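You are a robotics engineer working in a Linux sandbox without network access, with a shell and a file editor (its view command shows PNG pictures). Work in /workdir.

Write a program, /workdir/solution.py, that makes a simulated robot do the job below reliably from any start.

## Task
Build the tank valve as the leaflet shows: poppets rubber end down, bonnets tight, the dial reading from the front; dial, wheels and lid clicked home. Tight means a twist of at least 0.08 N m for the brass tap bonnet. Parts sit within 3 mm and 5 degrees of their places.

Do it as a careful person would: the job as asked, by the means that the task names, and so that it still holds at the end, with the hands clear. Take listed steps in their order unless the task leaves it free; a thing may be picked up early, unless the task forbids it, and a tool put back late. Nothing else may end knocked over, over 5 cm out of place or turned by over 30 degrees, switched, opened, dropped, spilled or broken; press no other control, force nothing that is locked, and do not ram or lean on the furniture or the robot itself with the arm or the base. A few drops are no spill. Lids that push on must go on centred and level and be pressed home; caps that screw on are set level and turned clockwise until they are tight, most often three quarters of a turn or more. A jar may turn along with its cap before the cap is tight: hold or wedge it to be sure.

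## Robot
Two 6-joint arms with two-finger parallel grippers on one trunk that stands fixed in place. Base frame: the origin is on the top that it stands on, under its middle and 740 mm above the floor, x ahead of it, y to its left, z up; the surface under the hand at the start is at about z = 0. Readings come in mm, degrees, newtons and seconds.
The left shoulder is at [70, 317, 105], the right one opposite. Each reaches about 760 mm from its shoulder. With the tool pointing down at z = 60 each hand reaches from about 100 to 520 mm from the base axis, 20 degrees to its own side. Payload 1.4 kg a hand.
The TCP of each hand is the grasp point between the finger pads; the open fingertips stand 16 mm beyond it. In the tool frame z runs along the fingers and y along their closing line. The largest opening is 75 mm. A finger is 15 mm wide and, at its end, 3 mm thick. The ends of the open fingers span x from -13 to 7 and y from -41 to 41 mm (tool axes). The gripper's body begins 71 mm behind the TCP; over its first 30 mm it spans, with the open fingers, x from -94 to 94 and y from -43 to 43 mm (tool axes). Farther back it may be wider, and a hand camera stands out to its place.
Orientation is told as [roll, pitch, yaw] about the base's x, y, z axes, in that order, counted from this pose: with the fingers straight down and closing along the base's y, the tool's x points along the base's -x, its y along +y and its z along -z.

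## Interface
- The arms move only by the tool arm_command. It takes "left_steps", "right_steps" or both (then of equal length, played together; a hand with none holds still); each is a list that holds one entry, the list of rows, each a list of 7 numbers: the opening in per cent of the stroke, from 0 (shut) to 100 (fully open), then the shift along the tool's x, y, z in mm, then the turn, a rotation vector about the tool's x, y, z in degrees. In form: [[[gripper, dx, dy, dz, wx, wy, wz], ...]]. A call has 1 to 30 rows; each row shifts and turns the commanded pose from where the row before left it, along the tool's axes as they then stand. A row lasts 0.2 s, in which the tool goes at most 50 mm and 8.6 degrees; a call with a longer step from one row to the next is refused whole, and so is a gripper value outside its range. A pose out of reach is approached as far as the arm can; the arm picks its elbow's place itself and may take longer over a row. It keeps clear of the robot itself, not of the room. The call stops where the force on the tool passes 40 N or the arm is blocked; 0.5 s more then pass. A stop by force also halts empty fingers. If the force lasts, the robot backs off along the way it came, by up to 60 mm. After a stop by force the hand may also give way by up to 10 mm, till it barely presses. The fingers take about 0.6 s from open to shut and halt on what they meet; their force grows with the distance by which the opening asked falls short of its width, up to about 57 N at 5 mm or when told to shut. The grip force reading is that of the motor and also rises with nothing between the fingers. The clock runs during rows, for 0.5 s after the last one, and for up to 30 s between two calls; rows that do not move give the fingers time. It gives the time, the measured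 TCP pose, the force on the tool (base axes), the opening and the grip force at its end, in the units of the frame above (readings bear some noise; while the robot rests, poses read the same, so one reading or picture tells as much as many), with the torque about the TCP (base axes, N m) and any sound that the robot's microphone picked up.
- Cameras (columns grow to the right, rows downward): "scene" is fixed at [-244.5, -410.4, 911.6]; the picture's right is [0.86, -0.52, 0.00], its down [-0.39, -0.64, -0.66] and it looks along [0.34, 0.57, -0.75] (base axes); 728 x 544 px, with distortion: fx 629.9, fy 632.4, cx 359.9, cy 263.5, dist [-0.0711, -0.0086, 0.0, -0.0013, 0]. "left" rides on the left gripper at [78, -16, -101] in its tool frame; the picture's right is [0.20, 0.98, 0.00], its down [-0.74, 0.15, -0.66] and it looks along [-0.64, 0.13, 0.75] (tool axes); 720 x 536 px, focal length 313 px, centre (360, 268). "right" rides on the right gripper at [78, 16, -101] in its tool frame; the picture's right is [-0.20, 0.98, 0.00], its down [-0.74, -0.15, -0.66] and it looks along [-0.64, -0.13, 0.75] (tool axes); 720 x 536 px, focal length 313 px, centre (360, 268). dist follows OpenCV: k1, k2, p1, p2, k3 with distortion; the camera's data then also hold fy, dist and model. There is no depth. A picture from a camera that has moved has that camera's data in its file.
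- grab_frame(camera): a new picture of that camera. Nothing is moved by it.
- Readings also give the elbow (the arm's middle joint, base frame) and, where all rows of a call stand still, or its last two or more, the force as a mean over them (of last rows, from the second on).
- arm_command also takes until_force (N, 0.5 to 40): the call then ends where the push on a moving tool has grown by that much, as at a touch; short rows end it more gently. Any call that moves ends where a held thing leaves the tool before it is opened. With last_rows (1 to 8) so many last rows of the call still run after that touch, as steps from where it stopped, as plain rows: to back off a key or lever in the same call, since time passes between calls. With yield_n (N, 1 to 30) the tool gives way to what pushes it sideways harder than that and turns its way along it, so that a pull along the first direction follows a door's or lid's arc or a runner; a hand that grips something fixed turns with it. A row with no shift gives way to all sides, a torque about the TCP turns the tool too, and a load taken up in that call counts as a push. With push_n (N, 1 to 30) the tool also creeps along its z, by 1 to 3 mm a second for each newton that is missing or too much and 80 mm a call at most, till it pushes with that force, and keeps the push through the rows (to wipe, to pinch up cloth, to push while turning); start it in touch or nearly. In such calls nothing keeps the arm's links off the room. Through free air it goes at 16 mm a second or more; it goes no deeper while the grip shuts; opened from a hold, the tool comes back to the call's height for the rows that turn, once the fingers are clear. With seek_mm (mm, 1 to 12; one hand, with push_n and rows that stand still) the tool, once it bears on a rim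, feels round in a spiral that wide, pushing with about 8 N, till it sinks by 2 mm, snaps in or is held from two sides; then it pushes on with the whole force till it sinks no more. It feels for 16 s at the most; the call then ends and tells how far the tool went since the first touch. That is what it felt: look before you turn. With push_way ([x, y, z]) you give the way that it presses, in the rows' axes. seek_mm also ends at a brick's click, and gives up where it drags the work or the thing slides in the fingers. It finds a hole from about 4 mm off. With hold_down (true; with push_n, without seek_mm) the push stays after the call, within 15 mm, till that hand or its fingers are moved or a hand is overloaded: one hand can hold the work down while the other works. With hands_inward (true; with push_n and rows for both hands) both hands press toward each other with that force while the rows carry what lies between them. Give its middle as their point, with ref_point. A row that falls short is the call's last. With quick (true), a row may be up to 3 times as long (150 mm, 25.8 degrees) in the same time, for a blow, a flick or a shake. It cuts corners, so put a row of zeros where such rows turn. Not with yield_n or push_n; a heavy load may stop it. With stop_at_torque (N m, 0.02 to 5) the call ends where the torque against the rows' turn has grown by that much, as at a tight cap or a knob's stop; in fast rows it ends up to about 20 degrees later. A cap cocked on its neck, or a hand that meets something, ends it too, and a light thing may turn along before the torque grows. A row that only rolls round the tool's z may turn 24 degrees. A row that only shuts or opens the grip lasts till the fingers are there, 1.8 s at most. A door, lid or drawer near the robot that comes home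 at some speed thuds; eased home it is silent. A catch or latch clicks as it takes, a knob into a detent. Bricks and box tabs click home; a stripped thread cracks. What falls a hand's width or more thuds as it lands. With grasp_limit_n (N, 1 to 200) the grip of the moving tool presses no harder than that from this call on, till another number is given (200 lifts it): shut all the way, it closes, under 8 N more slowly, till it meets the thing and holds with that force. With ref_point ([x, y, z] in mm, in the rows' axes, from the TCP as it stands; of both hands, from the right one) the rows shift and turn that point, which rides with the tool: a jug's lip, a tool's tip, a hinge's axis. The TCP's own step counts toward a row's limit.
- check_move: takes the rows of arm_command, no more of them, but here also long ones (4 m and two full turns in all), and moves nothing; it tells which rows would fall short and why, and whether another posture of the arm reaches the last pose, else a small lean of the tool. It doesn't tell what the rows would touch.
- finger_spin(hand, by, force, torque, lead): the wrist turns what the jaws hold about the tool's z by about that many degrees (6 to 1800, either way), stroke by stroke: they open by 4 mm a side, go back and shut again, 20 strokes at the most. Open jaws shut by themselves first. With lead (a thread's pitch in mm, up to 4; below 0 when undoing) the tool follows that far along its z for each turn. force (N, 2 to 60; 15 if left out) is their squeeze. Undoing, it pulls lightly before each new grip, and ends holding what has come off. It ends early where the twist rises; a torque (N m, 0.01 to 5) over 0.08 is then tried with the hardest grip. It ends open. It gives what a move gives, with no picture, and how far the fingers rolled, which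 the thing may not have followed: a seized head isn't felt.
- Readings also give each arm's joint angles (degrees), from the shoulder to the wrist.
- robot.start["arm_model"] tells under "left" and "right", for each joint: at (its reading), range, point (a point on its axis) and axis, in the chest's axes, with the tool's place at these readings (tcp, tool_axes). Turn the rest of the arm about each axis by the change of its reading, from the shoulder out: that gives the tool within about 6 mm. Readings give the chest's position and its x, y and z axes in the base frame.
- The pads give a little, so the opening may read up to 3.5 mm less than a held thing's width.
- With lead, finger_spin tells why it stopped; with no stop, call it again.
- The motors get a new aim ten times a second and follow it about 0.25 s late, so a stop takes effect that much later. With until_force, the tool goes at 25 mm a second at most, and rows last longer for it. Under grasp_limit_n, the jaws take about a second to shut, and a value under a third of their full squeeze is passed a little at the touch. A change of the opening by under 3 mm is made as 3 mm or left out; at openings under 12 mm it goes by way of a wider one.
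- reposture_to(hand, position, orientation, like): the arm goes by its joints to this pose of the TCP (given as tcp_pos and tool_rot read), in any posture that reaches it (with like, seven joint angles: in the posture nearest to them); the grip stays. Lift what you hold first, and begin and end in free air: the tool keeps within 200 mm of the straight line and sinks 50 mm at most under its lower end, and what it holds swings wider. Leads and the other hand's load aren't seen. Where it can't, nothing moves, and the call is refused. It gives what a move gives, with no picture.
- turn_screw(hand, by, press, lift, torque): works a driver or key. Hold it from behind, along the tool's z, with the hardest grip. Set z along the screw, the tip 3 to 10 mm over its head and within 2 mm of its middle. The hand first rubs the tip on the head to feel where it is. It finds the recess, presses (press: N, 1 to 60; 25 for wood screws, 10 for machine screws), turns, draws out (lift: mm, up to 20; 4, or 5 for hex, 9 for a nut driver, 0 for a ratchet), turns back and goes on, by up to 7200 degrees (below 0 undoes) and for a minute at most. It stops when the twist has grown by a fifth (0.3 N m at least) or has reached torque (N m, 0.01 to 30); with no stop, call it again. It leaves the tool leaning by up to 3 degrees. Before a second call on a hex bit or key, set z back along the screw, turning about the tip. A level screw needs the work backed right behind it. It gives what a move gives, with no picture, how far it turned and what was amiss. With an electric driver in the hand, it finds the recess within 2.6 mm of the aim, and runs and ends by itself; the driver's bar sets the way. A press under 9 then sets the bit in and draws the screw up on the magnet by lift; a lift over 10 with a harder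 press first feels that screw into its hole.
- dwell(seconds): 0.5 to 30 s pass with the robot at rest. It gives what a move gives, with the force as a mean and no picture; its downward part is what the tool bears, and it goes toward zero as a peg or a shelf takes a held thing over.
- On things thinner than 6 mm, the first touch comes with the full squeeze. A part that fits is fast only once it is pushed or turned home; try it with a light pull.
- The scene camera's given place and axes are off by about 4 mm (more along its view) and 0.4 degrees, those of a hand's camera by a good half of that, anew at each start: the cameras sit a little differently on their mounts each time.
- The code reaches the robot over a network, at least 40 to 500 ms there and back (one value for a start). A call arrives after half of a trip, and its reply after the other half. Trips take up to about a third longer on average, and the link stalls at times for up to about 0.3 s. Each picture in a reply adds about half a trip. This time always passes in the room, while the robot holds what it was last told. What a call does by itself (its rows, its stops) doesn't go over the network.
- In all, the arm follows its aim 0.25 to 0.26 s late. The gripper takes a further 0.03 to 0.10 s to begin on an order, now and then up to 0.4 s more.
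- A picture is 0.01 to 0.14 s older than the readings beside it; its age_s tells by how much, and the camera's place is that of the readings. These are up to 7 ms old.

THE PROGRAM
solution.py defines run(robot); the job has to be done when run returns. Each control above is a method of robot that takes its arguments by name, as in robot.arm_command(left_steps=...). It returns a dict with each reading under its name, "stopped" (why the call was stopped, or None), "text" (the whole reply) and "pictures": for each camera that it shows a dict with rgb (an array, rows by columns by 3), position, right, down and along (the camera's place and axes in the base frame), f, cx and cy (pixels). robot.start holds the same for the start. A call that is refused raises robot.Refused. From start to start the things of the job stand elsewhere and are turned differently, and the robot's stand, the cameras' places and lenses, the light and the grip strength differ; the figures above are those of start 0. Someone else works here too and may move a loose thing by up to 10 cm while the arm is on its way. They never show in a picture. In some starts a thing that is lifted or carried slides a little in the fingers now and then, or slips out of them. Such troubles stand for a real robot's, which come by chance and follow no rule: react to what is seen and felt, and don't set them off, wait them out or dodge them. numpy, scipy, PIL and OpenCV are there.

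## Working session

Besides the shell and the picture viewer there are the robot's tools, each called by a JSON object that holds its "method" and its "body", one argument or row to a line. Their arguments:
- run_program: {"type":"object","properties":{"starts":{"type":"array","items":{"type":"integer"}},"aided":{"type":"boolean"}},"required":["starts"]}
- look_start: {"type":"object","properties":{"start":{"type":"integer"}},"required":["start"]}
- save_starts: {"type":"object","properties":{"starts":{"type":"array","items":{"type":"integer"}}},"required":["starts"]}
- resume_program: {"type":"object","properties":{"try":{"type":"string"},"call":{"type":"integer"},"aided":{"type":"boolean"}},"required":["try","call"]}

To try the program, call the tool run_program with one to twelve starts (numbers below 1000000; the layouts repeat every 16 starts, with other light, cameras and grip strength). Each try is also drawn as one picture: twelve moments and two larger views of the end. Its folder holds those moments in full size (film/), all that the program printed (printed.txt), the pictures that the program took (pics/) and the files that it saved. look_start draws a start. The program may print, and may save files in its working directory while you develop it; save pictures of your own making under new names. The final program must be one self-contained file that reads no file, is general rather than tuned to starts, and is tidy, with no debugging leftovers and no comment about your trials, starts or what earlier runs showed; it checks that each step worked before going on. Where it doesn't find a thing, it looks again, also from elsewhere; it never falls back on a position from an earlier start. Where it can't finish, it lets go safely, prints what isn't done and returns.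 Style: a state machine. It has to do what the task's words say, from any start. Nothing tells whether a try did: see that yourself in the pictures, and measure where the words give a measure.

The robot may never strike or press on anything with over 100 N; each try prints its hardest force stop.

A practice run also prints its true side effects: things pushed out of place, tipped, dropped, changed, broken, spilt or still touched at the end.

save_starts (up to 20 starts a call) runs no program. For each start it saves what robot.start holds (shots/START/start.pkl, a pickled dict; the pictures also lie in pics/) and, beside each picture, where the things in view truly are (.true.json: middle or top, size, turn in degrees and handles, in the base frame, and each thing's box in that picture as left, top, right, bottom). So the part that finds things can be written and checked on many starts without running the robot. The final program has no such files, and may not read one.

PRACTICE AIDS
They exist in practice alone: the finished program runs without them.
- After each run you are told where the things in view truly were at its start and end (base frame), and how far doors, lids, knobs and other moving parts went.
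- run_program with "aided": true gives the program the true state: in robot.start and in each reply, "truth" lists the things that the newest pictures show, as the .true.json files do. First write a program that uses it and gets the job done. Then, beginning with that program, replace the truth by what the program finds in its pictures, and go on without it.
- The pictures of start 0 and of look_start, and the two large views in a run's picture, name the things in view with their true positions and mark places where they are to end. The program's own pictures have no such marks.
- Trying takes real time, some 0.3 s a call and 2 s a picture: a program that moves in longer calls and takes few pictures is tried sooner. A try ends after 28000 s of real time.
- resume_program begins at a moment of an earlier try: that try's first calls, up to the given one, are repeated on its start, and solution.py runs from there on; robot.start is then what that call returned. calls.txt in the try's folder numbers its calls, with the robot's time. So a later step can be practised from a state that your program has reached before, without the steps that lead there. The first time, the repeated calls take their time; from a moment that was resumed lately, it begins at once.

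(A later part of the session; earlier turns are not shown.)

```bash
cd /workdir && cat src/g_bench.py src/h_find.py src/i_plan.py src/j_search.py
```

```text
# --------------------------------------------------------------------------------------
# What stands on the bench, and ways for the arms that keep clear of it.
# --------------------------------------------------------------------------------------

PARKED = np.array([0.0, -20, 58, 80, 90, 0])
TALLEST_PART = 80.0
WALL_BEHIND_VALVE = 440.0
FAR = 60.0      # gaps wider than this are not told apart
MAST = np.array([(0, 0, 20, 60), (0, 0, 70, 50), (20, 0, 650, 120)]
                + [(0, 0, z, 32) for z in range(110, 600, 40)], float)


def ball_gaps(balls, others):
    """For each row of balls, the least gap to the others (one set, or a set for each row)."""
    spans = np.linalg.norm(balls[:, :, None, :3] - others[..., None, :, :3], axis=-1)
    return (spans - balls[:, :, None, 3] - others[..., None, :, 3]).min(axis=(1, 2))


class Bench:
    def __init__(self, arms):
        self.arms = arms
        self.things = []
        self.valve = None
        self.ground = []                        # places where things have stood
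        self.unseen_height = TALLEST_PART       # up to here, things may stand that are not known
        self.dice = np.random.default_rng(0)

    def find(self, kind, seated=False):
        return [thing for thing in self.things if thing.kind is kind and thing.seated == seated]

    def base(self, step):
        return self.find(step.base, seated=True)[0]

    def free_spots(self, thing, count=14):
        """Places with room for a thing, within the stretch of bench that things were seen on."""
        outline = ConvexHull(np.array(self.ground + [foot(arm.side)[:2, 3] for arm in self.arms])).equations
        spots = np.array([(x, y, 20.0) for x in range(120, 520, 30) for y in range(-510, 511, 30)])
        spots = spots[(spots[:, :2] @ outline[:, :2].T + outline[:, 2]).max(axis=1) < 0]
        fixed = [(0, 0, 0)] + [foot(arm.side)[:3, 3] for arm in self.arms]
        room = np.min([np.linalg.norm(spots - place, axis=1) - 110 for place in fixed]
                      + [other.kind.shape.box_distance(carry(inverse(other.pose), spots))
                         for other in self.things if other is not thing], axis=0)
        room -= norm(thing.kind.shape.size[:2]) / 2
        found = []
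        for index in np.argsort(-room):
            if room[index] > 20 and all(norm(spots[index, :2] - spot) > 65 for spot in found):
                found.append(spots[index, :2])
        return found[:count]

    def gaps(self, balls, skip=()):
        """For each row of balls, the least gap to the things and to the wall."""
        centres, radii = balls[..., :3].reshape(-1, 3), balls[..., 3].ravel()
        gaps = np.full(len(centres), FAR)
        if self.valve:
            gaps = np.minimum(gaps, WALL_BEHIND_VALVE - radii
                              - carry(inverse(self.valve.pose), centres)[:, 0])
        for thing in self.things:
            if thing in skip:
                continue
            shape, local = thing.kind.shape, carry(inverse(thing.pose), centres)
            near = np.flatnonzero(shape.box_distance(local) - radii < np.minimum(gaps, FAR / 2))
            if len(near):
                gaps[near] = np.minimum(gaps[near], shape.distance(local[near]) - radii[near])
        return gaps.reshape(balls.shape[:-1]).min(axis=-1)

    def room(self, arm, joints, width, skip=(), load=None, alone=False):
        """For each row of joint angles: the arm's gap to things, and its height over the bench.

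        alone: reckon with the other arm parked, wherever it is now.
        """
        *body, tools = arm.frames(joints)
        hand = gripper_balls(arm.side, round(width))
        if load:
            shape, skip = load.thing.kind.shape, [load.thing]
            dots, _ = dots_along(shape.lines, shape.radius / 3)
            hand = np.vstack([hand, np.c_[carry(load.pose, dots), np.full(len(dots), 2.0)]])
        hand = place_balls(tools, hand)
        body = [place_balls(frames, balls) for frames, balls in zip(body, LINK_BALLS)]
        moving = np.concatenate([hand] + body[1:], axis=1)
        coarse = moving[:, (moving[0, :, 3] > 7) | (np.arange(moving.shape[1]) % 5 == 0)]
        other = next(each for each in self.arms if each is not arm)
        *others, other_tool = other.frames(PARKED if alone else other.joints)
        other_hand = gripper_balls(other.side, round(other.width))
        fixed = np.vstack([MAST] + [carry_balls(each.stand @ foot(each.side), FOOT_BALLS)
                                    for each in self.arms])
        standing = np.vstack([place_balls(f, balls)[0] for f, balls in zip(others, LINK_BALLS)]
                             + [place_balls(other_tool, other_hand[other_hand[:, 3] > 12][::2])[0]])
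        gaps = [self.gaps(moving, skip), ball_gaps(coarse, np.vstack([fixed, standing])),
                ball_gaps(hand[:, hand[0, :, 3] > 7], body[0])]
        return np.min(gaps, axis=0), (moving[..., 2] - moving[..., 3]).min(axis=1)

    def risen(self, arm, joints, height):
        """Joint angles that lift the tool to a height, leaning outward as far as that takes."""
        tool = arm.frames(joints)[-1][0]
        if tool[2, 3] >= height:
            return joints
        outward = unit((tool[:3, 3] - foot(arm.side)[:3, 3]) * (1, 1, 0))
        options = arm.joints_for([
            pose(np.r_[tool[:2, 3], height] - outward * pull, turn(np.cross(outward, UP) * lean) @ tool[:3, :3])
            for lean in range(0, 70, 6) for pull in (0, 30, 70)])
        options = options[joint_room(options) > 3]
        return options[np.abs(options - joints).sum(axis=1).argmin()] if len(options) else joints

    def route(self, arm, goal):
        """Waypoints from where the arm is to the goal, with as much room as is to be had."""
        start, width = arm.joints, max(arm.width, arm.opening)
        routes = [[goal]]
        for height in (120, 160, 210, 270):
            first, last = self.risen(arm, start, height), self.risen(arm, goal, height)
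            routes += [[first, goal], [last, goal], [first, last, goal]]
        first, last = self.risen(arm, start, 200), self.risen(arm, goal, 200)
        for share in (0.3, 0.6, 1.0):
            fold = share * np.array([0, 1, 1, 1, 0.5, 0])
            routes.append([first, first + (PARKED - first) * fold, last + (PARKED - last) * fold, last, goal])
        wanted = 15 if len(arm.sightings) > 2 else 40
        best = (math.inf, None)
        for waypoints in sorted(routes, key=lambda route: route_length(start, route)):
            length = route_length(start, waypoints)
            if length >= best[0]:
                break
            gap, height = self.room(arm, joint_path([start, *waypoints], 2.5), width, load=arm.load)
            least = np.minimum(gap, height - self.unseen_height)
            if least.min() > min(wanted / 3, least[0] - 1.5, least[-1] - 1.5):
                cost = (length + np.sum(np.maximum(wanted - least, 0) ** 2) * 45 / wanted ** 2
                        + np.sum(np.maximum(1 - height / TALLEST_PART, 0)) * 25)
                best = min(best, (cost, waypoints), key=lambda item: item[0])
        return best[1]

    def travel(self, arm, goal):
        def short_by():
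            step = to_step(inverse(arm.tool) @ arm.frames(goal)[-1][0])
            return max(norm(step[:3]), 2 * norm(step[3:]))

        if short_by() < 5:
            return
        waypoints = self.route(arm, goal) if joint_room(goal) > 0 else None
        if waypoints is None:
            raise Setback(f"there is no clear way for the {arm.name} arm")
        stopped = arm.follow(waypoints)
        if stopped or short_by() > 15:
            raise Setback(f"the {arm.name} arm did not arrive ({stopped})")

    def vantages(self, arm, target, distances, count=1500, room=25.0, alone=False):
        """Rows of joint angles from which the camera looks down on a point, past the fingers."""
        draw = lambda low, high: self.dice.uniform(low, high, count)
        bearing = heading(target - foot(arm.side)[:3, 3])
        tools = (hinges(2, bearing + draw(-30, 30)) @ hinges(1, -draw(-15, 85))
                 @ hinges(0, draw(-40, 40)) @ hinges(2, draw(-115, 115)) @ pose(rotation=DOWNWARD))
        rays = unit(np.c_[draw(-0.15, 0.15), draw(-0.5, -0.38), np.ones(count)])
        spots = carry(arm.mount, rays * draw(*distances)[:, None])
        tools[:, :3, 3] = target - np.einsum("nij,nj->ni", tools[:, :3, :3], spots)
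        joints = arm.joints_for(tools)
        steep = unit((tools @ arm.mount)[:, :3, 3] - target)[:, 2] > 0.55
        joints = joints[steep & (joint_room(joints) > 6)][:120]
        if not len(joints):
            return joints
        gap, height = self.room(arm, joints, max(arm.width, arm.opening), alone=alone)
        return joints[(gap > room) & (height > self.unseen_height + room)]


def route_length(start, waypoints):
    legs = np.abs(np.diff([start, *waypoints], axis=0)) * (1.3, 1.3, 1, 0.7, 0.7, 0.7)
    return float(np.linalg.norm(legs, axis=1).sum())


# --------------------------------------------------------------------------------------
# Finding things in pictures.
# --------------------------------------------------------------------------------------

GOOD_FIT, POOR_FIT = 0.6, 0.4


def peaks(scores, count, apart_by):
    """The rows and columns of the highest values that lie some cells apart."""
    scores, found = scores.astype(np.float32), []
    for _ in range(count):
        row, column = np.unravel_index(scores.argmax(), scores.shape)
        found.append((row, column))
        cv2.circle(scores, (int(column), int(row)), apart_by, float(scores.min()), -1)
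    return found


def find_valve(view, leeway=(12, 12, 8, 1, 1, 6)):
    """The best fit of the valve: first its red tank, then all its edges."""
    cell = 8
    grid = np.stack(np.meshgrid(np.arange(-200, 900, cell), np.arange(-900, 900, cell), [35.0]), -1)[:, :, 0]
    pixels = view.project(grid)
    colour = np.log(view.sample(pixels) + 5)
    redness = np.clip((colour[..., 0] - colour[..., 1] - 1.5 * np.abs(colour[..., 1] - colour[..., 2] - 0.1)) / 0.5, 0, 1)
    redness *= view.inside(pixels)
    offsets = np.arange(-16, 17) * cell
    radius = np.hypot(*np.meshgrid(offsets, offsets))
    kernel = 1.0 * ((radius > 60) & (radius < 100)) - 0.7 * ((radius > 108) & (radius < 128))
    fits = []
    for spot in peaks(cv2.filter2D(redness.astype(np.float32), -1, kernel), 2, 15):
        poses = [flat(*grid[spot][:2], 0, yaw) for yaw in range(0, 360, 10)]
        for _, start in search_shape(view, VALVE.shape, poses, level_shifts(27, 3), keep=6, spread=1):
            fits.append(fit_shape(VALVE.shape, start, [(view, view.camera)], leeway, (3, 2, 1.5), 2.0))
    return max(fits, key=lambda fit: fit.quality, default=Fit(np.eye(4), 0.0, 0, np.zeros((6, 6))))


def find_leaflet(view, valve):
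    """The best fit of the leaflet, which stands behind the valve and faces it."""
    shifts = np.array([(x, y, 0) for x in range(-110, 111, 6) for y in range(-300, 301, 6)], float)
    poses = [valve @ flat(290, 0, 0, yaw) for yaw in np.arange(-40, 41, 2.5)]
    found = search_shape(view, LEAFLET.shape, poses, shifts @ valve[:3, :3].T, keep=4)
    fits = [fit_shape(LEAFLET.shape, start, [(view, view.camera)], (10, 10, 4, 0.7, 0.7, 3), (5, 3, 2))
            for _, start in found]
    return max(fits, key=lambda fit: fit.quality, default=Fit(np.eye(4), 0.0, 0, np.zeros((6, 6))))


def see_valve(view, shape, expected, search):
    """Fit the valve near where it is expected; if need be, search widely around there."""
    sight, leeway = [(view, view.camera)], (20, 20, 20, 6, 6, 6)
    fit = fit_shape(shape, expected, sight, leeway, (6, 4, 3, 2, 1.5))
    if search and fit.quality < 0.65:
        middle = carry(expected, (0, 0, 55))
        ray = middle - view.camera[:3, 3]
        poses = [pose(middle, turn(unit(ray) * roll)) @ pose(-middle) @ expected for roll in range(-9, 10, 3)]
        across = np.linalg.svd(ray[None])[2][[1, 2, 0]]
        shifts = level_shifts(0.2, 0.009, (-0.08, -0.04, 0, 0.04, 0.08)) @ across * norm(ray)
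        for _, start in search_shape(view, shape, poses, shifts, keep=3, spread=3):
            other = fit_shape(shape, start, sight, leeway, (8, 6, 4, 3, 2, 1.5))
            fit = max(fit, other, key=lambda each: each.quality)
    return fit


def read_dial(view, seen):
    """The dial's pose with its x toward the top of its scale, and how well the scale matched."""
    angles = np.arange(-180, 180, 2.0)
    points = carry(inverse(view.camera) @ seen, ring(11.5, 14.9, corners=len(angles), phase=-180))
    shown = view.shows(points)
    if shown.mean() < 0.6:
        return seen, 0.0
    colours = view.sample(view.pixels(points)[:, None])[:, 0]
    tint = np.log(colours[:, 0] + 10) - np.log(colours[:, 1] + 10)
    turns = np.arange(-180, 180, 0.5)
    at = wrap(angles[shown] - turns[:, None])
    scales = np.interp(at, (-92, -86, 51, 57, 86, 92), (0, -0.6, -0.6, 1, 1, 0))
    matches = unit(scales - scales.mean(axis=1, keepdims=True)) @ unit(tint[shown] - tint[shown].mean())
    if matches.max() < 0.8:
        return seen, 0.0
    return seen @ flat(0, 0, 0, turns[matches.argmax()]), float(matches.max())


def at_rest(kind, seen):
    """The pose nearest to a seen one in which a thing stands or lies level."""
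    rest = max((np.eye(4), *kind.tumbles), key=lambda rest: rest[2, :3] @ seen[2, :3])
    level = flat(0, 0, 0, yaw_of(seen @ inverse(rest))) @ rest
    shift = carry(seen, kind.shape.middle) - carry(level, kind.shape.middle)
    return shifted(level, shift * (1, 1, abs(shift[2]) > 5))


class Eyes:
    """Fits things to pictures, minding what else is known to stand in the way."""

    def __init__(self, bench):
        self.bench = bench

    def screen(self, view, thing):
        eye, to_camera = view.camera[:3, 3], inverse(view.camera)
        cone = lambda each: math.degrees(math.asin(min(1, (each.kind.shape.radius + 10) / norm(each.middle - eye))))
        view.screens = [(other.kind.shape, to_camera @ other.pose, 0.8) for other in self.bench.things
                        if other is not thing
                        and angle_between(other.middle - eye, thing.middle - eye) < cone(other) + cone(thing)]

    def fit(self, thing, views, start, slack, reaches=(5, 3, 2, 1.5)):
        for view in views:
            self.screen(view, thing)
        fit = fit_shape(thing.kind.shape, start, [(view, view.camera) for view in views], slack, reaches,
                        gap=2.0 if thing.kind.shape.radius < 40 else 3.0)
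        if thing.kind is DIAL:
            fit.pose = read_dial(views[-1], fit.pose)[0]
        return fit

    def fit_resting(self, thing, views, start, leeway=3.0):
        """Fit a thing that rests on something level."""
        middle = inverse(start) @ pose(carry(start, thing.kind.shape.middle))
        spin = 0.1 if thing.kind.period == 0 and abs(start[2, 2]) > 0.7 else 2 * leeway
        return self.fit(thing, views, start, slack_about(middle, (leeway, leeway, 1.0, 0.4, 0.4, spin)))

    def refind(self, thing, view, reach):
        """Search for a resting thing round where it was last seen."""
        kind, middle = thing.kind, thing.middle
        period = kind.period if abs(thing.pose[2, 2]) > 0.7 else 360
        pixel = norm(middle - view.camera[:3, 3]) / view.focal[0]
        turns = np.arange(-period / 2, period / 2, min(10, 250 / kind.shape.radius)) if period else [0]
        poses = [flat(*middle, yaw) @ pose(-middle) @ thing.pose for yaw in turns]
        self.screen(view, thing)
        found = search_shape(view, kind.shape, poses, level_shifts(reach, 2.5 * pixel))
        fits = [self.fit_resting(thing, [view], start) for start in [thing.pose] + [each for _, each in found]]
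        return max(fits, key=lambda fit: fit.quality)

    def check_load(self, arm, view):
        """See how the held thing sits in the fingers."""
        load = arm.load
        thing, tool, spot = load.thing, arm.tool, load.grip.spot
        fit = self.fit(thing, [view], thing.pose, slack_about(spot, (0.5, 0.5, 0.5, 0.5, 1.5, 0.5)))
        if fit.quality < GOOD_FIT or norm(carry(fit.pose, spot[:3, 3]) - carry(thing.pose, spot[:3, 3])) > 1:
            loose = slack_about(spot, (2, 0.7, 4, 1, 8, 1))
            slides = np.array([(x, 0, z) for x in range(-6, 7) for z in range(-4, 12)], float) @ tool[:3, :3].T
            poses = [thing.pose @ spot @ pose(rotation=rot_y(tilt)) @ inverse(spot) for tilt in range(-24, 25, 6)]
            starts = [fit.pose] + [start for _, start in search_shape(view, thing.kind.shape, poses, slides)]
            other = max((self.fit(thing, [view], start, loose) for start in starts), key=lambda each: each.quality)
            fit = other if other.quality > fit.quality + 0.03 else fit
        if fit.quality > POOR_FIT:
            thing.pose, load.pose = fit.pose, inverse(tool) @ fit.pose
        return fit


# --------------------------------------------------------------------------------------
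# Choosing the arm and the grip for a part, and a stop on the bench where one grip won't do.
# --------------------------------------------------------------------------------------

LIFT = 45.0         # a part is taken from this far above, and lifted as far
PLAY = 22.0         # by so much the fingers stand wider than a part before they take it
LET_GO = 9.0        # and by so much when they let go of it


@dataclass
class Move:
    arm: Arm
    thing: Thing
    grip: Grip
    goal: np.ndarray    # the thing's pose when it is let go
    final: bool         # whether that is its place on the valve
    cost: float


def strain(arm, tools, lift):
    """The cost of holding the tool at each pose and lifting it from there; inf if out of reach."""
    costs = np.full(len(tools), np.inf)
    sound = np.flatnonzero((tools[:, 2, 2] < -0.4) & (np.abs(tools[:, 2, 1]) < 0.2))
    if len(sound):
        sight = -tools[sound, 2, :3] @ unit((-78, 0, 125))
        costs[sound] = 40 * np.maximum(0.65 - sight, 0) ** 2
        for height in (0, lift):
            joints = arm.joints_for(raised(tools[sound], height))
            room = np.minimum(joint_room(joints), np.nan_to_num(joints[:, 2]) - 18)
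            costs[sound] += np.where(room > 3, (np.maximum(14 - room, 0) / 9) ** 2, np.inf)
    return costs


class Planner:
    def __init__(self, bench):
        self.bench = bench

    def access(self, arm, tools, widths, lift, skip=()):
        """Like strain, but also weighing the room that the hand has there."""
        costs = strain(arm, tools, lift)
        for width in np.unique(widths):
            chosen = np.flatnonzero(np.isfinite(costs) & (widths == width))
            if not len(chosen):
                continue
            _, first, same = np.unique(tools[chosen].round(2).reshape(-1, 16) + 0.0, axis=0,
                                       return_index=True, return_inverse=True)
            gaps = np.full(len(first), FAR)
            for height in (0, 0.3 * lift, lift):
                clear = np.flatnonzero(gaps > 0)
                if len(clear):
                    joints = arm.joints_for(raised(tools[chosen[first[clear]]], height))
                    room = self.bench.room(arm, joints, width, skip, alone=True)
                    gaps[clear] = np.minimum(gaps[clear], np.minimum(*room))
            gaps = gaps[same.ravel()]
            costs[chosen] += np.where(gaps > 0.8, 12 / np.maximum(gaps, 0.8) ** 1.5, np.inf)
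        return costs

    def picks(self, arm, thing, grips, lift=LIFT):
        tools = thing.pose @ np.array([grip.tool for grip in grips])
        widths = np.minimum([grip.width + PLAY for grip in grips], STROKE)
        return self.access(arm, tools, widths, lift) + [grip.cost for grip in grips]

    def places(self, arm, thing, grips, goals, lift):
        """The costs of letting go, by goal and grip."""
        tools = goals[:, None] @ np.array([grip.tool for grip in grips])
        widths = np.tile([grip.width + LET_GO for grip in grips], len(goals))
        return self.access(arm, tools.reshape(-1, 4, 4), widths, lift, [thing]).reshape(len(goals), -1)

    def move_to(self, thing, goals, lift, final, arms=None):
        """The best move of a thing to one of the goals, if there is any."""
        moves = []
        for arm in arms or self.bench.arms:
            picks = self.picks(arm, thing, thing.kind.grips)
            grips = [grip for grip, cost in zip(thing.kind.grips, picks) if cost < np.inf]
            if grips:
                costs = self.places(arm, thing, grips, goals, lift) + picks[np.isfinite(picks)]
                goal, grip = np.unravel_index(costs.argmin(), costs.shape)
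                moves.append(Move(arm, thing, grips[grip], goals[goal], final, costs.min()))
        return min((move for move in moves if move.cost < np.inf), key=lambda move: move.cost, default=None)

    def stopover(self, thing, goals, lift):
        """The best move to a free spot on the bench from which the thing gets to a goal more easily."""
        kind, arms = thing.kind, self.bench.arms
        own = np.array([grip.tool for grip in kind.grips])
        picks = [self.picks(arm, thing, kind.grips) for arm in arms]
        seats = [self.places(arm, thing, kind.grips, goals, lift).min(axis=0) + [grip.cost for grip in kind.grips]
                 for arm in arms]
        rests = [np.eye(4)] + [rest for rest in kind.tumbles[:1] if thing.pose[2, 2] < 0.7]
        stops = np.array([flat(*spot, 0, yaw) @ rest for spot in self.bench.free_spots(thing)
                          for rest in rests for yaw in range(0, 360, 30)]).reshape(-1, 4, 4)

        def least(costs_by_arm):
            best = np.full(len(stops), np.inf)
            for arm, costs in zip(arms, costs_by_arm):
                usable = np.argsort(costs)[:min(60, np.isfinite(costs).sum())]
                if len(usable) and len(stops):
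                    there = strain(arm, (stops[:, None] @ own[usable]).reshape(-1, 4, 4), LIFT)
                    best = np.minimum(best, (there.reshape(len(stops), -1) + costs[usable]).min(axis=1))
            return best

        onward = np.minimum(least(seats), 200 if thing.pose[2, 2] < -0.7 else np.inf)
        totals = least(picks) + onward
        for index in np.argsort(totals)[:min(25, np.isfinite(totals).sum())]:
            move = self.move_to(thing, stops[index:index + 1], LIFT, False)
            if move:
                move.cost += onward[index]
                return move
        return None

    def plan(self, step, things):
        """The best next move for a step, with one of the things that would do for it."""
        goals = np.array([step.seat(self.bench.base(step).pose, step.release, yaw) for yaw in step.yaws])
        lift = step.clear - step.release
        moves = list(filter(None, (self.move_to(thing, goals, lift, True) for thing in things)))
        if not moves or min(move.cost for move in moves) > 40:
            for move in filter(None, (self.stopover(thing, goals, lift) for thing in things)):
                move.cost += 15
                moves.append(move)
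        return min(moves, key=lambda move: move.cost, default=None)



# --------------------------------------------------------------------------------------
# Where to look next for things that are missing.
# --------------------------------------------------------------------------------------

class Search:
    """For each cell of the bench, the hope that a missing thing is there."""

    def __init__(self, bench):
        self.bench = bench
        cells = np.array([(x, y, 10.0) for x in range(25, 850, 25) for y in range(-950, 951, 25)])
        reach = np.min([np.linalg.norm(cells - foot(arm.side)[:3, 3], axis=1) for arm in bench.arms], axis=0)
        local = carry(inverse(bench.valve.pose), cells)
        self.cells = cells[(reach > 70) & (reach < 780) & (local[:, 0] < WALL_BEHIND_VALVE)]
        self.hope = self.around(bench.valve.pose, 480)

    def around(self, place, radius):
        return 1 / (1 + (np.linalg.norm(self.cells[:, :2] - place[:2, 3], axis=1) / radius) ** 8)

    def expect_near(self, place):
        self.hope = sum(self.around(place, radius) * share for radius, share in ((130, 1), (260, 0.2), (600, 0.04)))

    def chances(self, camera):
        """How likely a hand's camera at a pose is to show a thing in each cell."""
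        local = carry(inverse(camera), self.cells)
        x, y = (local[:, :2] / np.maximum(local[:, 2:], 1)).T
        open_sight = (np.abs(x) < 1.05) & (-0.78 < y) & (y < 0.5) & ((y < -0.2) | (np.abs(x) > 0.45 + 0.6 * y))
        return open_sight * np.clip((620 - np.linalg.norm(local, axis=1)) / 300, 0, 1)

    def looked(self, view):
        shown = view.shows(carry(inverse(view.camera), self.cells))
        self.hope *= 1 - self.chances(view.camera) * np.where(shown, 0.85, 0.4)

    def next_look(self):
        """The arm and the joint angles that promise the most for the way."""
        options = []
        for index in self.bench.dice.choice(len(self.cells), 8, p=self.hope ** 2 / np.sum(self.hope ** 2)):
            for arm in self.bench.arms:
                rows = self.bench.vantages(arm, self.cells[index], (230, 420), 400, alone=True)[:25]
                for joints, tool in zip(rows, arm.frames(rows)[-1] if len(rows) else ()):
                    gain = self.hope @ self.chances(tool @ arm.mount)
                    options.append((gain / (400 + route_length(arm.joints, [joints])), arm, joints))
        if not options:
            raise Setback("no arm can look there")
        return max(options, key=lambda option: option[0])[1:]
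```

```bash
cd /workdir && cat src/k_job.py dev/trace.py dev/aided.py dev/lib.py dev/sv.py dev/show.py dev/g1.py
```

```text
# --------------------------------------------------------------------------------------
# The job, as a state machine. Each state is a method that returns the next state.
# --------------------------------------------------------------------------------------

State = enum.Enum("State", "FIND_VALVE CALIBRATE SURVEY PLAN APPROACH GRASP CARRY SET_DOWN INSERT "
                           "SCREW PRESS CHECK RECOVER FINISH END")

TIGHT = 0.2         # N m; the twist that a bonnet is turned to
HOVER = 3.0         # a part is lined up this far over what it goes into


class Job:
    def __init__(self, robot):
        self.robot = robot
        self.arms = [Arm(robot, "left"), Arm(robot, "right")]
        self.bench = Bench(self.arms)
        self.eyes, self.planner = Eyes(self.bench), Planner(self.bench)
        self.search = None
        self.steps = list(LEAFLET_STEPS)    # those that are still to be done
        self.move = None
        self.setbacks = 0                   # within the step at hand
        self.fast = False                   # whether its part has clicked, or is tight

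    def run(self):
        state = State.FIND_VALVE
        while state is not State.END:
            try:
                state = getattr(self, state.name.lower())()
            except (Setback, self.robot.Refused) as trouble:
                print("Setback:", trouble)
                self.setbacks += 1
                state = State.END if state is State.FINISH else State.RECOVER if self.setbacks < 8 else State.FINISH

    def park(self, arm):
        if np.abs(arm.joints - PARKED).max() > 8:
            self.bench.travel(arm, PARKED)

    def go(self, arm, joints):
        """Move an arm, with the other one out of the way."""
        for other in self.arms:
            if other is not arm:
                self.park(other)
        self.bench.travel(arm, np.ravel(joints))

    # Getting to know the bench --------------------------------------------------------

    def find_valve(self):
        views = [View(self.robot.start["pictures"]["scene"])]
        for arm in self.arms:
            arm.find_fingers()
            arm.opening = 15
            self.park(arm)
        views.append(View(self.robot.grab_frame(camera="scene")["pictures"]["scene"]))
        fit = max(map(find_valve, views), key=lambda fit: fit.quality)
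        self.bench.valve = Thing(VALVE, flat(*fit.pose[:2, 3], 0, yaw_of(fit.pose)), True)
        fit = max((find_leaflet(view, self.bench.valve.pose) for view in views), key=lambda fit: fit.quality)
        self.bench.things += [self.bench.valve, Thing(LEAFLET, flat(*fit.pose[:2, 3], 0, yaw_of(fit.pose)), True)]
        return State.CALIBRATE

    def calibrate(self):
        valve = self.bench.valve
        calibration, views = Calibration(self.arms, valve), []
        for arm in self.arms:
            tried = []
            while len(arm.sightings) < 7:
                if len(tried) == 12:
                    raise Setback(f"the {arm.name} hand's camera does not see the valve")
                options = np.zeros((0, 6))
                for distances in ((180, 290), (290, 400), (400, 560)):
                    if len(options) < 25:
                        options = np.vstack([options, self.bench.vantages(
                            arm, carry(valve.pose, (0, 0, 55)), distances, room=45 if len(arm.sightings) < 3 else 20)])
                merit = [min([route_length(option, [old]) for old in tried], default=0)
                         - 0.25 * route_length(arm.joints, [option]) for option in options]
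                tried.append(options[np.argmax(merit)])
                self.bench.travel(arm, tried[-1])
                view = arm.look()
                fit = see_valve(view, VALVE.shape, valve.pose, search=True)
                if fit.quality > 0.58:
                    calibration.add(arm, view, fit)
                    views.append((arm, view))
            self.park(arm)
        self.search = Search(self.bench)
        for arm, view in views:
            view.camera = arm.frames(view.joints)[-1][0] @ arm.mount
            self.discover(view)
            self.search.looked(view)
        return State.SURVEY

    def missing(self):
        needed = [step.kind for step in self.steps]
        return [kind for kind in dict.fromkeys(needed) if len(self.bench.find(kind)) < needed.count(kind)]

    def survey(self):
        for _ in range(12):
            if not self.missing():
                break
            arm, joints = self.search.next_look()
            arm.opening = 15
            self.go(arm, joints)
            view = arm.look()
            self.discover(view)
            self.search.looked(view)
        return State.PLAN

    # Fetching a part ------------------------------------------------------------------

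    def plan(self):
        if not self.steps:
            return State.FINISH
        step, self.fast = self.steps[0], False
        self.move = self.planner.plan(step, self.bench.find(step.kind))
        if self.move is None:
            raise Setback(f"no arm can bring the {step.title} to its place")
        return State.APPROACH

    def approach(self):
        arm, thing, grip = self.move.arm, self.move.thing, self.move.grip
        arm.opening = min(grip.width + PLAY, STROKE)
        self.go(arm, arm.joints_for(raised(thing.pose @ grip.tool, LIFT)))
        expected, fit = thing.pose, self.eyes.refind(thing, arm.look(), 15)
        if fit.quality < POOR_FIT:
            self.lose(thing)
            raise Setback(f"the {thing.kind.name} is not where it was")
        thing.pose = fit.pose
        change = to_step(inverse(expected) @ thing.pose)
        if norm(change[:3]) > 8 or norm(change[3:]) > 6:
            thing.pose = at_rest(thing.kind, thing.pose)
            return State.PLAN
        return State.GRASP

    def lose(self, thing):
        self.bench.things.remove(thing)
        self.search.expect_near(thing.pose)

    def grasp(self):
        arm, thing, grip = self.move.arm, self.move.thing, self.move.grip
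        tool = thing.pose @ grip.tool
        arm.glide(raised(tool, 25))
        if arm.glide(tool, 5, until_force=12):
            raise Setback(f"the fingers met something beside the {thing.kind.name}")
        arm.settle(tool, (0, 0, FINGERTIP), 1.2, 3)
        held = inverse(arm.tool) @ thing.pose
        arm.set_fingers(0, grasp_limit_n=thing.kind.squeeze)
        if not grip.width - 4.5 < arm.width < grip.width + 3.5 or arm.width < 0.7:
            raise Setback(f"the fingers did not close on the {thing.kind.name}")
        arm.load = Load(thing, grip, shifted(held, (0, -(held @ grip.spot)[1, 3], 0)), arm.width)
        arm.rise(LIFT, 10)
        self.eyes.check_load(arm, arm.look())
        return State.CARRY

    def carry(self):
        arm, step = self.move.arm, self.steps[0]
        lift = step.clear - step.release if self.move.final else LIFT
        self.go(arm, arm.joints_for(raised(self.move.goal, lift) @ inverse(arm.load.pose)))
        return State.INSERT if self.move.final else State.SET_DOWN

    def let_go(self, arm, lift):
        arm.relax()
        load, arm.load = arm.load, None
        load.thing.pose = arm.tool @ load.pose
        arm.set_fingers(load.grip.width + LET_GO)
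        arm.rise(lift)

    def set_down(self):
        arm, thing = self.move.arm, self.move.thing
        self.eyes.check_load(arm, arm.look())
        tool = self.move.goal @ inverse(arm.load.pose)
        arm.glide(raised(tool, 8), 10)
        arm.glide(raised(tool, -4), 2, until_force=5)
        self.let_go(arm, LIFT)
        thing.pose = at_rest(thing.kind, thing.pose)
        return State.PLAN

    # Putting it in --------------------------------------------------------------------

    def see_base(self, view):
        base = self.bench.base(self.steps[0])
        return self.eyes.fit(base, [view], base.pose, slack_about(pose((0, 0, 70)), (2, 2, 2, 0.4, 0.4, 0.6)))

    def sight_seat(self, arm):
        """Look at the held part and at its base. Returns the part's pose at height zero over its place."""
        step, view = self.steps[0], arm.look()
        self.eyes.check_load(arm, view)
        yaw = yaw_of(inverse(self.bench.base(step).pose) @ self.move.goal)
        return step.seat(self.see_base(view).pose, 0, yaw)

    def insert(self):
        arm, thing, step = self.move.arm, self.move.thing, self.steps[0]
        tool_at = lambda height: seat @ pose(UP * height) @ inverse(arm.load.pose)
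        where = lambda: (inverse(seat) @ arm.tool @ arm.load.pose)[:3, 3]
        seat = self.sight_seat(arm)
        for height in np.arange(step.clear, step.mouth + HOVER + 10, -25):
            arm.settle(tool_at(height), arm.load.pose[:3, 3], 2.5, 1)
        arm.glide(tool_at(step.mouth + HOVER), 5, until_force=10)
        for attempt in range(7):
            seat = self.sight_seat(arm)
            self.note("seen", where())
            if attempt > 1:
                seat = seat @ pose(0.4 * attempt * ring(0.6, 0, corners=3, phase=40 * attempt)[attempt % 3])
            arm.settle(tool_at(step.mouth + HOVER - 1), arm.load.pose[:3, 3], 0.5)
            self.note("settled", where())
            for height in (step.mouth - 3, step.release - 3):
                stopped = arm.glide(tool_at(height), 2, until_force=7)
                self.note("lowered", where())
                if stopped:
                    break
            if where()[2] < step.release + 2:
                break
            seat = self.sight_seat(arm)
            self.note("stuck", where())
            if where()[2] < step.mouth - 3:
                break
            arm.glide(raised(arm.tool, step.mouth + HOVER - where()[2]), 3)
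        else:
            raise Setback(f"the {step.title} does not go in")
        if step.press:
            self.fast = arm.press(step.press)
            self.note("pressed", where(), self.fast)
        self.let_go(arm, step.clear - step.release)
        thing.pose, thing.seated = step.seat(self.bench.base(step).pose, step.home, yaw_of(inverse(self.bench.base(step).pose) @ thing.pose)), True
        return State.CHECK

    def screw(self):
        thing = self.move.thing
        grips = [grip for grip in BONNET.grips if grip.spot[2, 2] < -0.999 and grip.width < 23]
        options = [(cost + 0.02 * abs(arm.joints_for(thing.pose @ grip.tool)[0, 5]), arm, grip)
                   for arm in self.arms for cost, grip in zip(self.planner.picks(arm, thing, grips, 25), grips)
                   if cost < np.inf]
        if not options:
            raise Setback("no hand gets straight over the bonnet")
        _, arm, grip = min(options, key=lambda option: option[0])
        self.move.arm, arm.opening = arm, grip.width + 12
        self.go(arm, arm.joints_for(raised(thing.pose @ grip.tool, 25)))
        tool = self.see_base(arm.look()).pose @ inverse(self.bench.valve.pose) @ thing.pose @ grip.tool
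        arm.glide(tool, 5, until_force=12)
        arm.settle(tool, (0, 0, FINGERTIP), 1.0, 3)
        self.fast = arm.spin(1800, TIGHT, 1.2)
        arm.rise(25)
        return State.CHECK

    def check(self):
        arm, thing, step = self.move.arm, self.move.thing, self.steps[0]
        view = arm.look()
        base = self.see_base(view).pose
        home = step.seat(base, step.home, yaw_of(inverse(self.bench.base(step).pose) @ thing.pose))
        self.eyes.screen(view, thing)
        poses = [home @ flat(0, 0, 0, yaw) for yaw in (np.arange(0, step.kind.period, 6) if 0 < step.kind.period < 90 else [0])]
        starts = [home] + [each for _, each in search_shape(view, step.kind.shape, poses, np.outer(np.arange(-6, 25), UP))]
        fit = max((self.eyes.fit(thing, [view], start, (0.7, 0.7, 3, 2, 2, 4)) for start in starts), key=lambda fit: fit.quality)
        self.note("check", step.title, fit.quality, to_step(inverse(home) @ fit.pose))
        self.checked(thing, view, fit)
        if step.kind in (BONNET, HOUSING):
            thing.pose = self.bench.base(step).pose @ inverse(base) @ fit.pose
        if step.kind is BONNET and not self.fast:
            self.setbacks += 1
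            return State.SCREW if self.setbacks < 5 else State.FINISH
        self.steps.pop(0)
        self.setbacks = 0
        return State.PLAN

    def recover(self):
        for arm in self.arms:
            if arm.load and arm.width < arm.load.width - max(2.0, 0.2 * arm.load.width):
                load, arm.load = arm.load, None
                load.thing.pose = arm.tool @ load.pose
                self.lose(load.thing)
            elif arm.load:
                return State.FINISH
            elif self.move and arm is self.move.arm and arm.tool[2, 3] < 150:
                arm.set_fingers(max(arm.opening, arm.width + LET_GO))
                arm.rise(30)
        return State.SURVEY

    def finish(self):
        for arm in self.arms:
            if not arm.load:
                self.park(arm)
        return State.END


def run(robot):
    Job(robot).run()


# ---- dev only: tracing ----
import pickle,time,traceback
np.set_printoptions(precision=1, suppress=True, linewidth=250)
LOGF=open('log.txt','w'); T0=time.time(); CALL=[0]; FITS=[]; TRUTH={}; LAST_TRUTH=[]
_print=print
def log(*a): _print('%4.0f c%-3d'%(time.time()-T0,CALL[0]),*a,file=LOGF,flush=True)
KINDS={'tap poppet':POPPET,'brass tap bonnet':BONNET,'gauge magnet rotor':ROTOR,'level dial':DIAL,'red hand wheel':RED_WHEEL,'green hand wheel':GREEN_WHEEL,'yellow valve housing':HOUSING,'vent hose stub':STUB,'clear housing lid':LID,'small drilled block':BLOCK,'tank valve leaflet':LEAFLET}
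def thing_of(t):
    k=KINDS[t['name']]; base=flat(*t['centre'][:2],t['foot_top_z'][0],t['yaw']+{DIAL:90,RED_WHEEL:15,GREEN_WHEEL:15,HOUSING:90,LEAFLET:90}.get(k,0))
    if t['tilt']>45: base=base@k.tumbles[0]
    return Thing(k,base,k is LEAFLET)
def take_truth(r):
    if r.get('truth') is not None:
        LAST_TRUTH[:]=r['truth']
        for t in r['truth']:
            same=[k for k in TRUTH if k[0]==t['name']]
            near=[k for k in same if norm(np.array(k[1])-t['centre'])<15]
            if not near and len(same)>=(2 if KINDS.get(t['name']) in(POPPET,BONNET,STUB) else 1): near=[min(same,key=lambda k:norm(np.array(k[1])-t['centre']))]
            for k in near: del TRUTH[k]
            TRUTH[t['name'],tuple(t['centre'])]=t
def spy(robot):
    take_truth(robot.start)
    for name in ('arm_command','grab_frame','finger_spin','dwell'):
        def wrapped(f=getattr(robot,name),name=name,**kw):
            CALL[0]+=1
            try: r=f(**kw)
            except Exception as e: log('   REFUSED',name,e); raise
            take_truth(r)
            extra=[l for l in r.get('text','').split('\n') if not l.startswith(('left_','right_','clock','chest','left joints','right joints'))]
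            if name!='grab_frame':
                h='left' if 'left_steps' in kw or kw.get('hand')=='left' else 'right'
                o={k:v for k,v in kw.items() if 'steps' not in k and k!='push_way'}
                log('     ',name[:3],h[0],len(kw.get(h+'_steps',[[]])[0]),o or '','t%.0f'%r['clock'],'tcp',r[h+'_tcp_pos'],'F',r[h+'_contact_force'],'w',r[h+'_grip_width'],*[e[:330].replace('; the commanded pose now lies on the row\'s line, as far along as the tool got','') for e in extra])
            return r
        setattr(robot,name,wrapped)
def wrap_method(cls,name,after):
    f=getattr(cls,name)
    def g(self,*a,**k):
        r=f(self,*a,**k); after(self,r,*a,**k); return r
    setattr(cls,name,g)
LAGS=[]
_send=Arm.send
def send(self,readings,**o):
    r=_send(self,readings,**o)
    if not r: log('           lag mm',(self.reading-readings[-1])[:3,3])
    return r
Arm.send=send
def _look(self,v): v.call=CALL[0]; v.h=self.name; v.width=self.width; v.mount=self.mount; v.truth=list(LAST_TRUTH)
wrap_method(Arm,'look',_look)
def report(tag,thing,view,fit,start=None):
    c=carry(fit.pose,thing.kind.shape.middle)
    T=[t for t in view.truth if KINDS.get(t['name']) is thing.kind]; t=min(T,key=lambda t:norm(c-t['centre']),default=None)
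    log('  ',tag,thing.kind.name,'q%.2f'%fit.quality,fit.points,'at',c,'tilt %.1f yaw %.1f'%(angle_between(fit.pose[:3,2],UP),yaw_of(fit.pose)),*(['TRUE',t['centre'],t['tilt'],t['yaw']] if t else []))
    FITS.append(dict(call=view.call,h=view.h,tag=tag,kind=thing.kind.name,pose=fit.pose,camera=view.camera,q=fit.quality,width=view.width,mount=view.mount,screens=None))
wrap_method(Eyes,'refind',lambda s,r,thing,view,reach: report('refind',thing,view,r))
def _load(s,r,arm,view): report('load',arm.load.thing,view,r); log('      in hand',to_step(arm.load.pose@arm.load.grip.tool))
wrap_method(Eyes,'check_load',_load)
def _base(s,r,view): b=s.bench.base(s.steps[0]); report('base',b,view,r); log('      base off',to_step(flat(0,0,-75)@inverse(b.pose)@r.pose@flat(0,0,75)))
wrap_method(Job,'see_base',_base)
def _fr(s,r,thing,views,*a):
    if len(views)>1: report('two',thing,views[-1],r)
wrap_method(Eyes,'fit_resting',_fr)
def _plan(s,m,step,things):
    if m: log('MOVE',step.title,m.arm.name,'cost %.1f'%m.cost,'from',m.thing.middle,'tilt %.0f/%.0f'%tuple(angle_between((p@m.grip.tool)[:3,2],-UP) for p in(m.thing.pose,m.goal)),'w',m.grip.width,'bite',m.grip.bite,'final' if m.final else 'RELAY %s'%m.goal[:3,3])
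wrap_method(Planner,'plan',_plan)
Job.note=lambda s,*a: log('  NOTE',*[round(x,2) if isinstance(x,float) else x for x in a])
for _n in State.__members__:
    if hasattr(Job,_n.lower()):
        def _w(self,*a,f=getattr(Job,_n.lower()),n=_n):
            log(n); return f(self,*a)
        setattr(Job,_n.lower(),_w)
def print(*a,**k):
    _print(*a,**k)
    if 'file' not in k: log('PRINT',*a)
def run(robot):
    spy(robot); job=Job(robot)
    try: job.run()
    except Exception: log(traceback.format_exc()); print('CRASH',traceback.format_exc()[-600:])
    finally: pickle.dump(dict(fits=FITS,lags=LAGS,things=[(t.kind.name,t.pose,t.seated) for t in job.bench.things]),open('fits.pkl','wb'))


# ---- dev only: the detector is replaced by the truth ----
def _discover(self,view):
    b=self.bench; self.views=getattr(self,'views',0)+1
    FITS.append(dict(call=view.call,h=view.h,tag='survey',kind=None,pose=None,camera=view.camera,q=0,width=view.width,mount=view.mount,truth=view.truth,things=[(t.kind.name,t.pose) for t in b.things]))
    if self.views<MIN_VIEWS: return
    for t in TRUTH.values():
        k=KINDS[t['name']]
        if k is LEAFLET or t['foot_top_z'][0]>35: continue
        n=len([x for x in b.things if x.kind is k])
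        if n<(2 if k in(POPPET,BONNET,STUB) else 1) and not any(x.kind is k and norm(x.middle-t['centre'])<15 for x in b.things): b.things.append(thing_of(t)); log('FOUND',t)
    b.ground=[t.pose[:2,3] for t in b.things]; b.unseen_height=45
Job.discover=_discover
Job.checked=lambda s,thing,view,fit: report('check',thing,view,fit)
MIN_VIEWS=14+6
"""loads src/*.py into this namespace + dev helpers"""
import glob,json,pickle,os,sys,time
for _f in sorted(glob.glob('/workdir/src/*.py')):
    exec(compile(open(_f).read(),_f,'exec'))
np.set_printoptions(precision=2, suppress=True, linewidth=220)
def loadpic(f):
    d=json.load(open(f[:-4]+'.json')); d['rgb']=cv2.imread(f)[...,::-1].copy(); return d
def overlay(view,items,crop=None,sc=3,gamma=0.8,pad=12,size=None):
    """items: (shape, placed in camera frame[, colour])"""
    outs=[view.outline(it[0],it[1],gap=4/sc)[1] for it in items]
    if crop is None:
        a=np.vstack(outs)
        if len(a)==0: a=np.array([[360,200.]])
        crop=np.r_[np.maximum(a.min(0)-pad,0),np.minimum(a.max(0)+pad,view.rgb.shape[1::-1])].astype(int)
    crop=np.array(crop)
    if size: sc=size/max(crop[2]-crop[0],crop[3]-crop[1])
    im=cv2.resize(view.rgb[crop[1]:crop[3],crop[0]:crop[2],::-1],None,fx=sc,fy=sc,interpolation=cv2.INTER_CUBIC if sc>=1 else cv2.INTER_AREA)
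    im=(255*(im/255.)**gamma).astype(np.uint8)
    for it,px in zip(items,outs):
        for u in (px-crop[:2]+.5)*sc-.5:
            x,y=int(round(u[0])),int(round(u[1]))
            if 0<=x<im.shape[1] and 0<=y<im.shape[0]: im[y,x]=it[2] if len(it)>2 else (255,255,0)
    return im
def montage(ims,cols,out,labels=None):
    H=max(i.shape[0] for i in ims);W=max(i.shape[1] for i in ims)
    M=np.zeros(((len(ims)+cols-1)//cols*H,cols*W,3),np.uint8)
    for k,i in enumerate(ims):
        M[k//cols*H:k//cols*H+i.shape[0],k%cols*W:k%cols*W+i.shape[1]]=i
        if labels: cv2.putText(M,str(labels[k]),(k%cols*W+2,k//cols*H+12),0,0.42,(0,255,255),1)
    cv2.imwrite(out,M)
def truth(st):
    T={}
    for f in glob.glob(f'/workdir/shots/{st}/pics/*.true.json'):
        for t in json.load(open(f))['things']: T[t['name'],tuple(t['centre'])]=t
    return list(T.values())
def mkview(d):
    v=View(dict(rgb=d['rgb'],f=313,cx=360,cy=268,right=[1,0,0],down=[0,1,0],along=[0,0,1],position=[0,0,0]))
    v.camera=d['camera']; v.joints=d['joints']; v.hand=[(gripper_shape(round(d['width'])),inverse(d['mount']),1.5)]; v.tag=d['tag']; v.h=d['h']
    return v
def cropat(v,p,rmm,size=260,g=0.7):
    c=v.project(np.array([p],float))[0]; r=rmm*313/norm(v.camera[:3,3]-p)
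    M=np.array([[-2*r/size,0,c[0]+r],[0,-2*r/size,c[1]+r]])
    im=cv2.warpAffine(v.rgb[...,::-1],M,(size,size),flags=cv2.INTER_CUBIC|cv2.WARP_INVERSE_MAP)
    return (255*(im/255.)**g).astype(np.uint8)
class FakeRobot:
    def __init__(s,st): s.start=pickle.load(open(f'/workdir/shots/{st}/start.pkl','rb'))
def recal(path,st,log=False):
    """redo the calibration of a data.pkl; returns data with new cameras"""
    D=pickle.load(open(path,'rb')); r=FakeRobot(st%16); arms=[Arm(r,'left'),Arm(r,'right')]; valve=Thing(VALVE,D['valve']); cal=Calibration(arms,valve)
    for a in arms: a.sightings=list(D['cal'][a.name][1]); a.tcp_seen=D['cal'][a.name][2]
    t=time.time(); cal.errors=least_squares(cal.misses,cal.errors,loss='soft_l1',f_scale=2,x_scale=cal.SPREAD,ftol=1e-3).x; m=cal.misses(cal.errors)
    if log: print('cal %.2fs'%(time.time()-t),'cost',(m**2).sum().round(),len(m)-len(cal.errors),cal.errors.round(2))
    for d in D['views']:
        a=arms[d['h']=='right']; d['camera']=a.frames(d['joints'])[-1][0]@a.mount; d['mount']=a.mount
    D['valve']=valve.pose; D['arms']=arms
    return D
KINDS={'tap poppet':POPPET,'brass tap bonnet':BONNET,'gauge magnet rotor':ROTOR,'level dial':DIAL,'red hand wheel':RED_WHEEL,'green hand wheel':GREEN_WHEEL,'yellow valve housing':HOUSING,'vent hose stub':STUB,'clear housing lid':LID,'small drilled block':BLOCK,'tank valve leaflet':LEAFLET}
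def thing_of(t):
    k=KINDS[t['name']]; base=flat(*t['centre'][:2],t['foot_top_z'][0],t['yaw']+{DIAL:90,RED_WHEEL:15,GREEN_WHEEL:15,HOUSING:90,LEAFLET:90}.get(k,0))
    if t['tilt']>45: base=base@k.tumbles[0]
    return Thing(k,base,k is LEAFLET)
def picfiles(d):
    calls=[int(l.split()[0]) for l in open(d+'/calls.txt') if 'grab_frame' in l]
    fs=sorted((f for f in glob.glob(d+'/pics/*.png') if not os.path.basename(f).startswith('000')),key=lambda f:int(os.path.basename(f).split('_')[0]))
    if len(calls)!=len(fs): print('pics',len(fs),'calls',len(calls))
    return dict(zip(calls,fs))
def logged_view(d,call):
    x=[x for x in pickle.load(open(d+'/fits.pkl','rb'))['fits'] if x['call']==call][0]
    v=View(loadpic(picfiles(d)[call])); v.camera=x['camera']; v.hand=[(gripper_shape(round(x['width'])),inverse(x['mount']),1.5)]
    return v
class NoBench: things=[]
from lib import *
def survey_views(d,upto=999):
    P=picfiles(d); out=[]
    for x in pickle.load(open(d+'/fits.pkl','rb'))['fits']:
        if x['tag']!='survey' or x['call']>upto: continue
        v=View(loadpic(P[x['call']])); v.camera=x['camera']; v.hand=[(gripper_shape(round(x['width'])),inverse(x['mount']),1.5)]
        v.truth=x['truth']; v.call=x['call']; v.known=x['things']; out.append(v)
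    return out
RUNS=sorted(glob.glob('/workdir/runs/01[34]_start*'),key=lambda d:int(d.split('start')[1]))
if __name__=='__main__':
    V=survey_views(sys.argv[1]); idx=[int(a) for a in sys.argv[2:]]
    montage([V[i].rgb[::-1,::-1,::-1].copy() for i in idx],2,'v/a.png',[V[i].call for i in idx])
"""show.py run_dir [calls or a-b ...] : overlay the logged fits on the pictures"""
from lib import *
d=sys.argv[1]; F=pickle.load(open(d+'/fits.pkl','rb'))['fits']
want=set(); size=int(os.environ.get('SZ',370)); R=os.environ.get('R')
for a in sys.argv[2:]:
    a=a.split('-'); want|=set(range(int(a[0]),int(a[-1])+1))
K={k.name:k for k in list(KINDS.values())+[VALVE]}; ims=[];labs=[]
for c,f in picfiles(d).items():
    if c not in want: continue
    v=View(loadpic(f)); fs=[x for x in F if x["call"]==c and x["kind"]]
    if fs: v.hand=[(gripper_shape(round(fs[0]['width'])),inverse(fs[0]['mount']),1.5)]
    items=[(K[x['kind']].shape,inverse(x['camera'])@x['pose'],(0,255,255) if x['tag']=='base' else (255,255,0)) for x in fs if not(os.environ.get('NOBASE') and x['tag']=='base')]
    main=[x for x in fs if x['tag']!='base']
    if main:
        p=carry(inverse(main[0]['camera'])@main[0]['pose'],K[main[0]['kind']].shape.middle); u=v.pixels(p); r=(float(R) if R else K[main[0]['kind']].shape.radius*1.1+22)*313/norm(p)
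    else: u=np.array([360,200.]); r=float(R)*2 if R else 130
    crop=np.r_[np.clip(u-r,0,(700,516)),np.clip(u+r,20,(720,536))].astype(int)
    if os.environ.get('RAW'): items=[]
    ims.append(overlay(v,items,crop,size=size,gamma=.7)[::-1,::-1]); labs.append(f'{c} '+' '.join(f"{x['tag']} {x['q']:.2f}" for x in fs))
montage(ims,min(len(ims),1500//size),'v/a.png',labs)
from lib import *
from multiprocessing import Pool
def setup(st):
    r=FakeRobot(st); arms=[Arm(r,'left'),Arm(r,'right')]; b=Bench(arms)
    for a in arms: a.joints=PARKED.copy(); a.sightings=[0]*7
    v=View(r.start['pictures']['scene']); f=find_valve(v)
    V={0:(315,240),1:(320,-305),2:(315,-106),3:(315,-107),4:(315,-100),5:(315,-298),6:(315,-214),7:(315,-184),8:(315,-7),9:(315,0),10:(502,-83),11:(315,-12),12:(315,-101),13:(315,-15),14:(315,-206),15:(315,-103)}
    b.valve=Thing(VALVE,flat(*f.pose[:2,3],0,yaw_of(f.pose)) if f.quality>0.58 else flat(*V[st],0,90*(st==10)),True)
    b.things=[b.valve]+[thing_of(t) for t in truth(st)]
    b.ground=[t.pose[:2,3] for t in b.things]; b.unseen_height=45
    return b
def go(st):
    b=setup(st); P=Planner(b); out=[f'== {st} valve {to_step(b.valve.pose)}']
    for step in LEAFLET_STEPS:
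        for k in range(3):
            th=b.find(step.kind)
            if not th: out.append(f'  {step.title}: none'); break
            t=time.time(); m=P.plan(step,th)
            if m is None:
                out.append(f'  {step.title}: NO PLAN {[to_step(x.pose) for x in th]}'); th[0].pose=step.seat(b.base(step).pose,step.home,step.yaws[0]); th[0].seated=True; break
            tp=m.thing.pose@m.grip.tool; tq=m.goal@m.grip.tool
            out.append(f'  {step.title:16s} {m.arm.name:5s} cost {m.cost:5.1f} from {m.thing.pose[:2,3].round()} tilt {angle_between(tp[:3,2],-UP):.0f}/{angle_between(tq[:3,2],-UP):.0f} bite {m.grip.bite} {"" if m.final else "RELAY "+str(m.goal[:3,3].round())} {time.time()-t:.1f}s')
            m.thing.pose=m.goal
            if m.final: m.thing.seated=True; m.thing.pose=step.seat(b.base(step).pose,step.home,step.yaws[0]); break
    return '\n'.join(out)
if __name__=='__main__':
    with Pool(2) as p:
        for o in p.imap(go,[int(a) for a in sys.argv[1:]] or range(16)): print(o)
```

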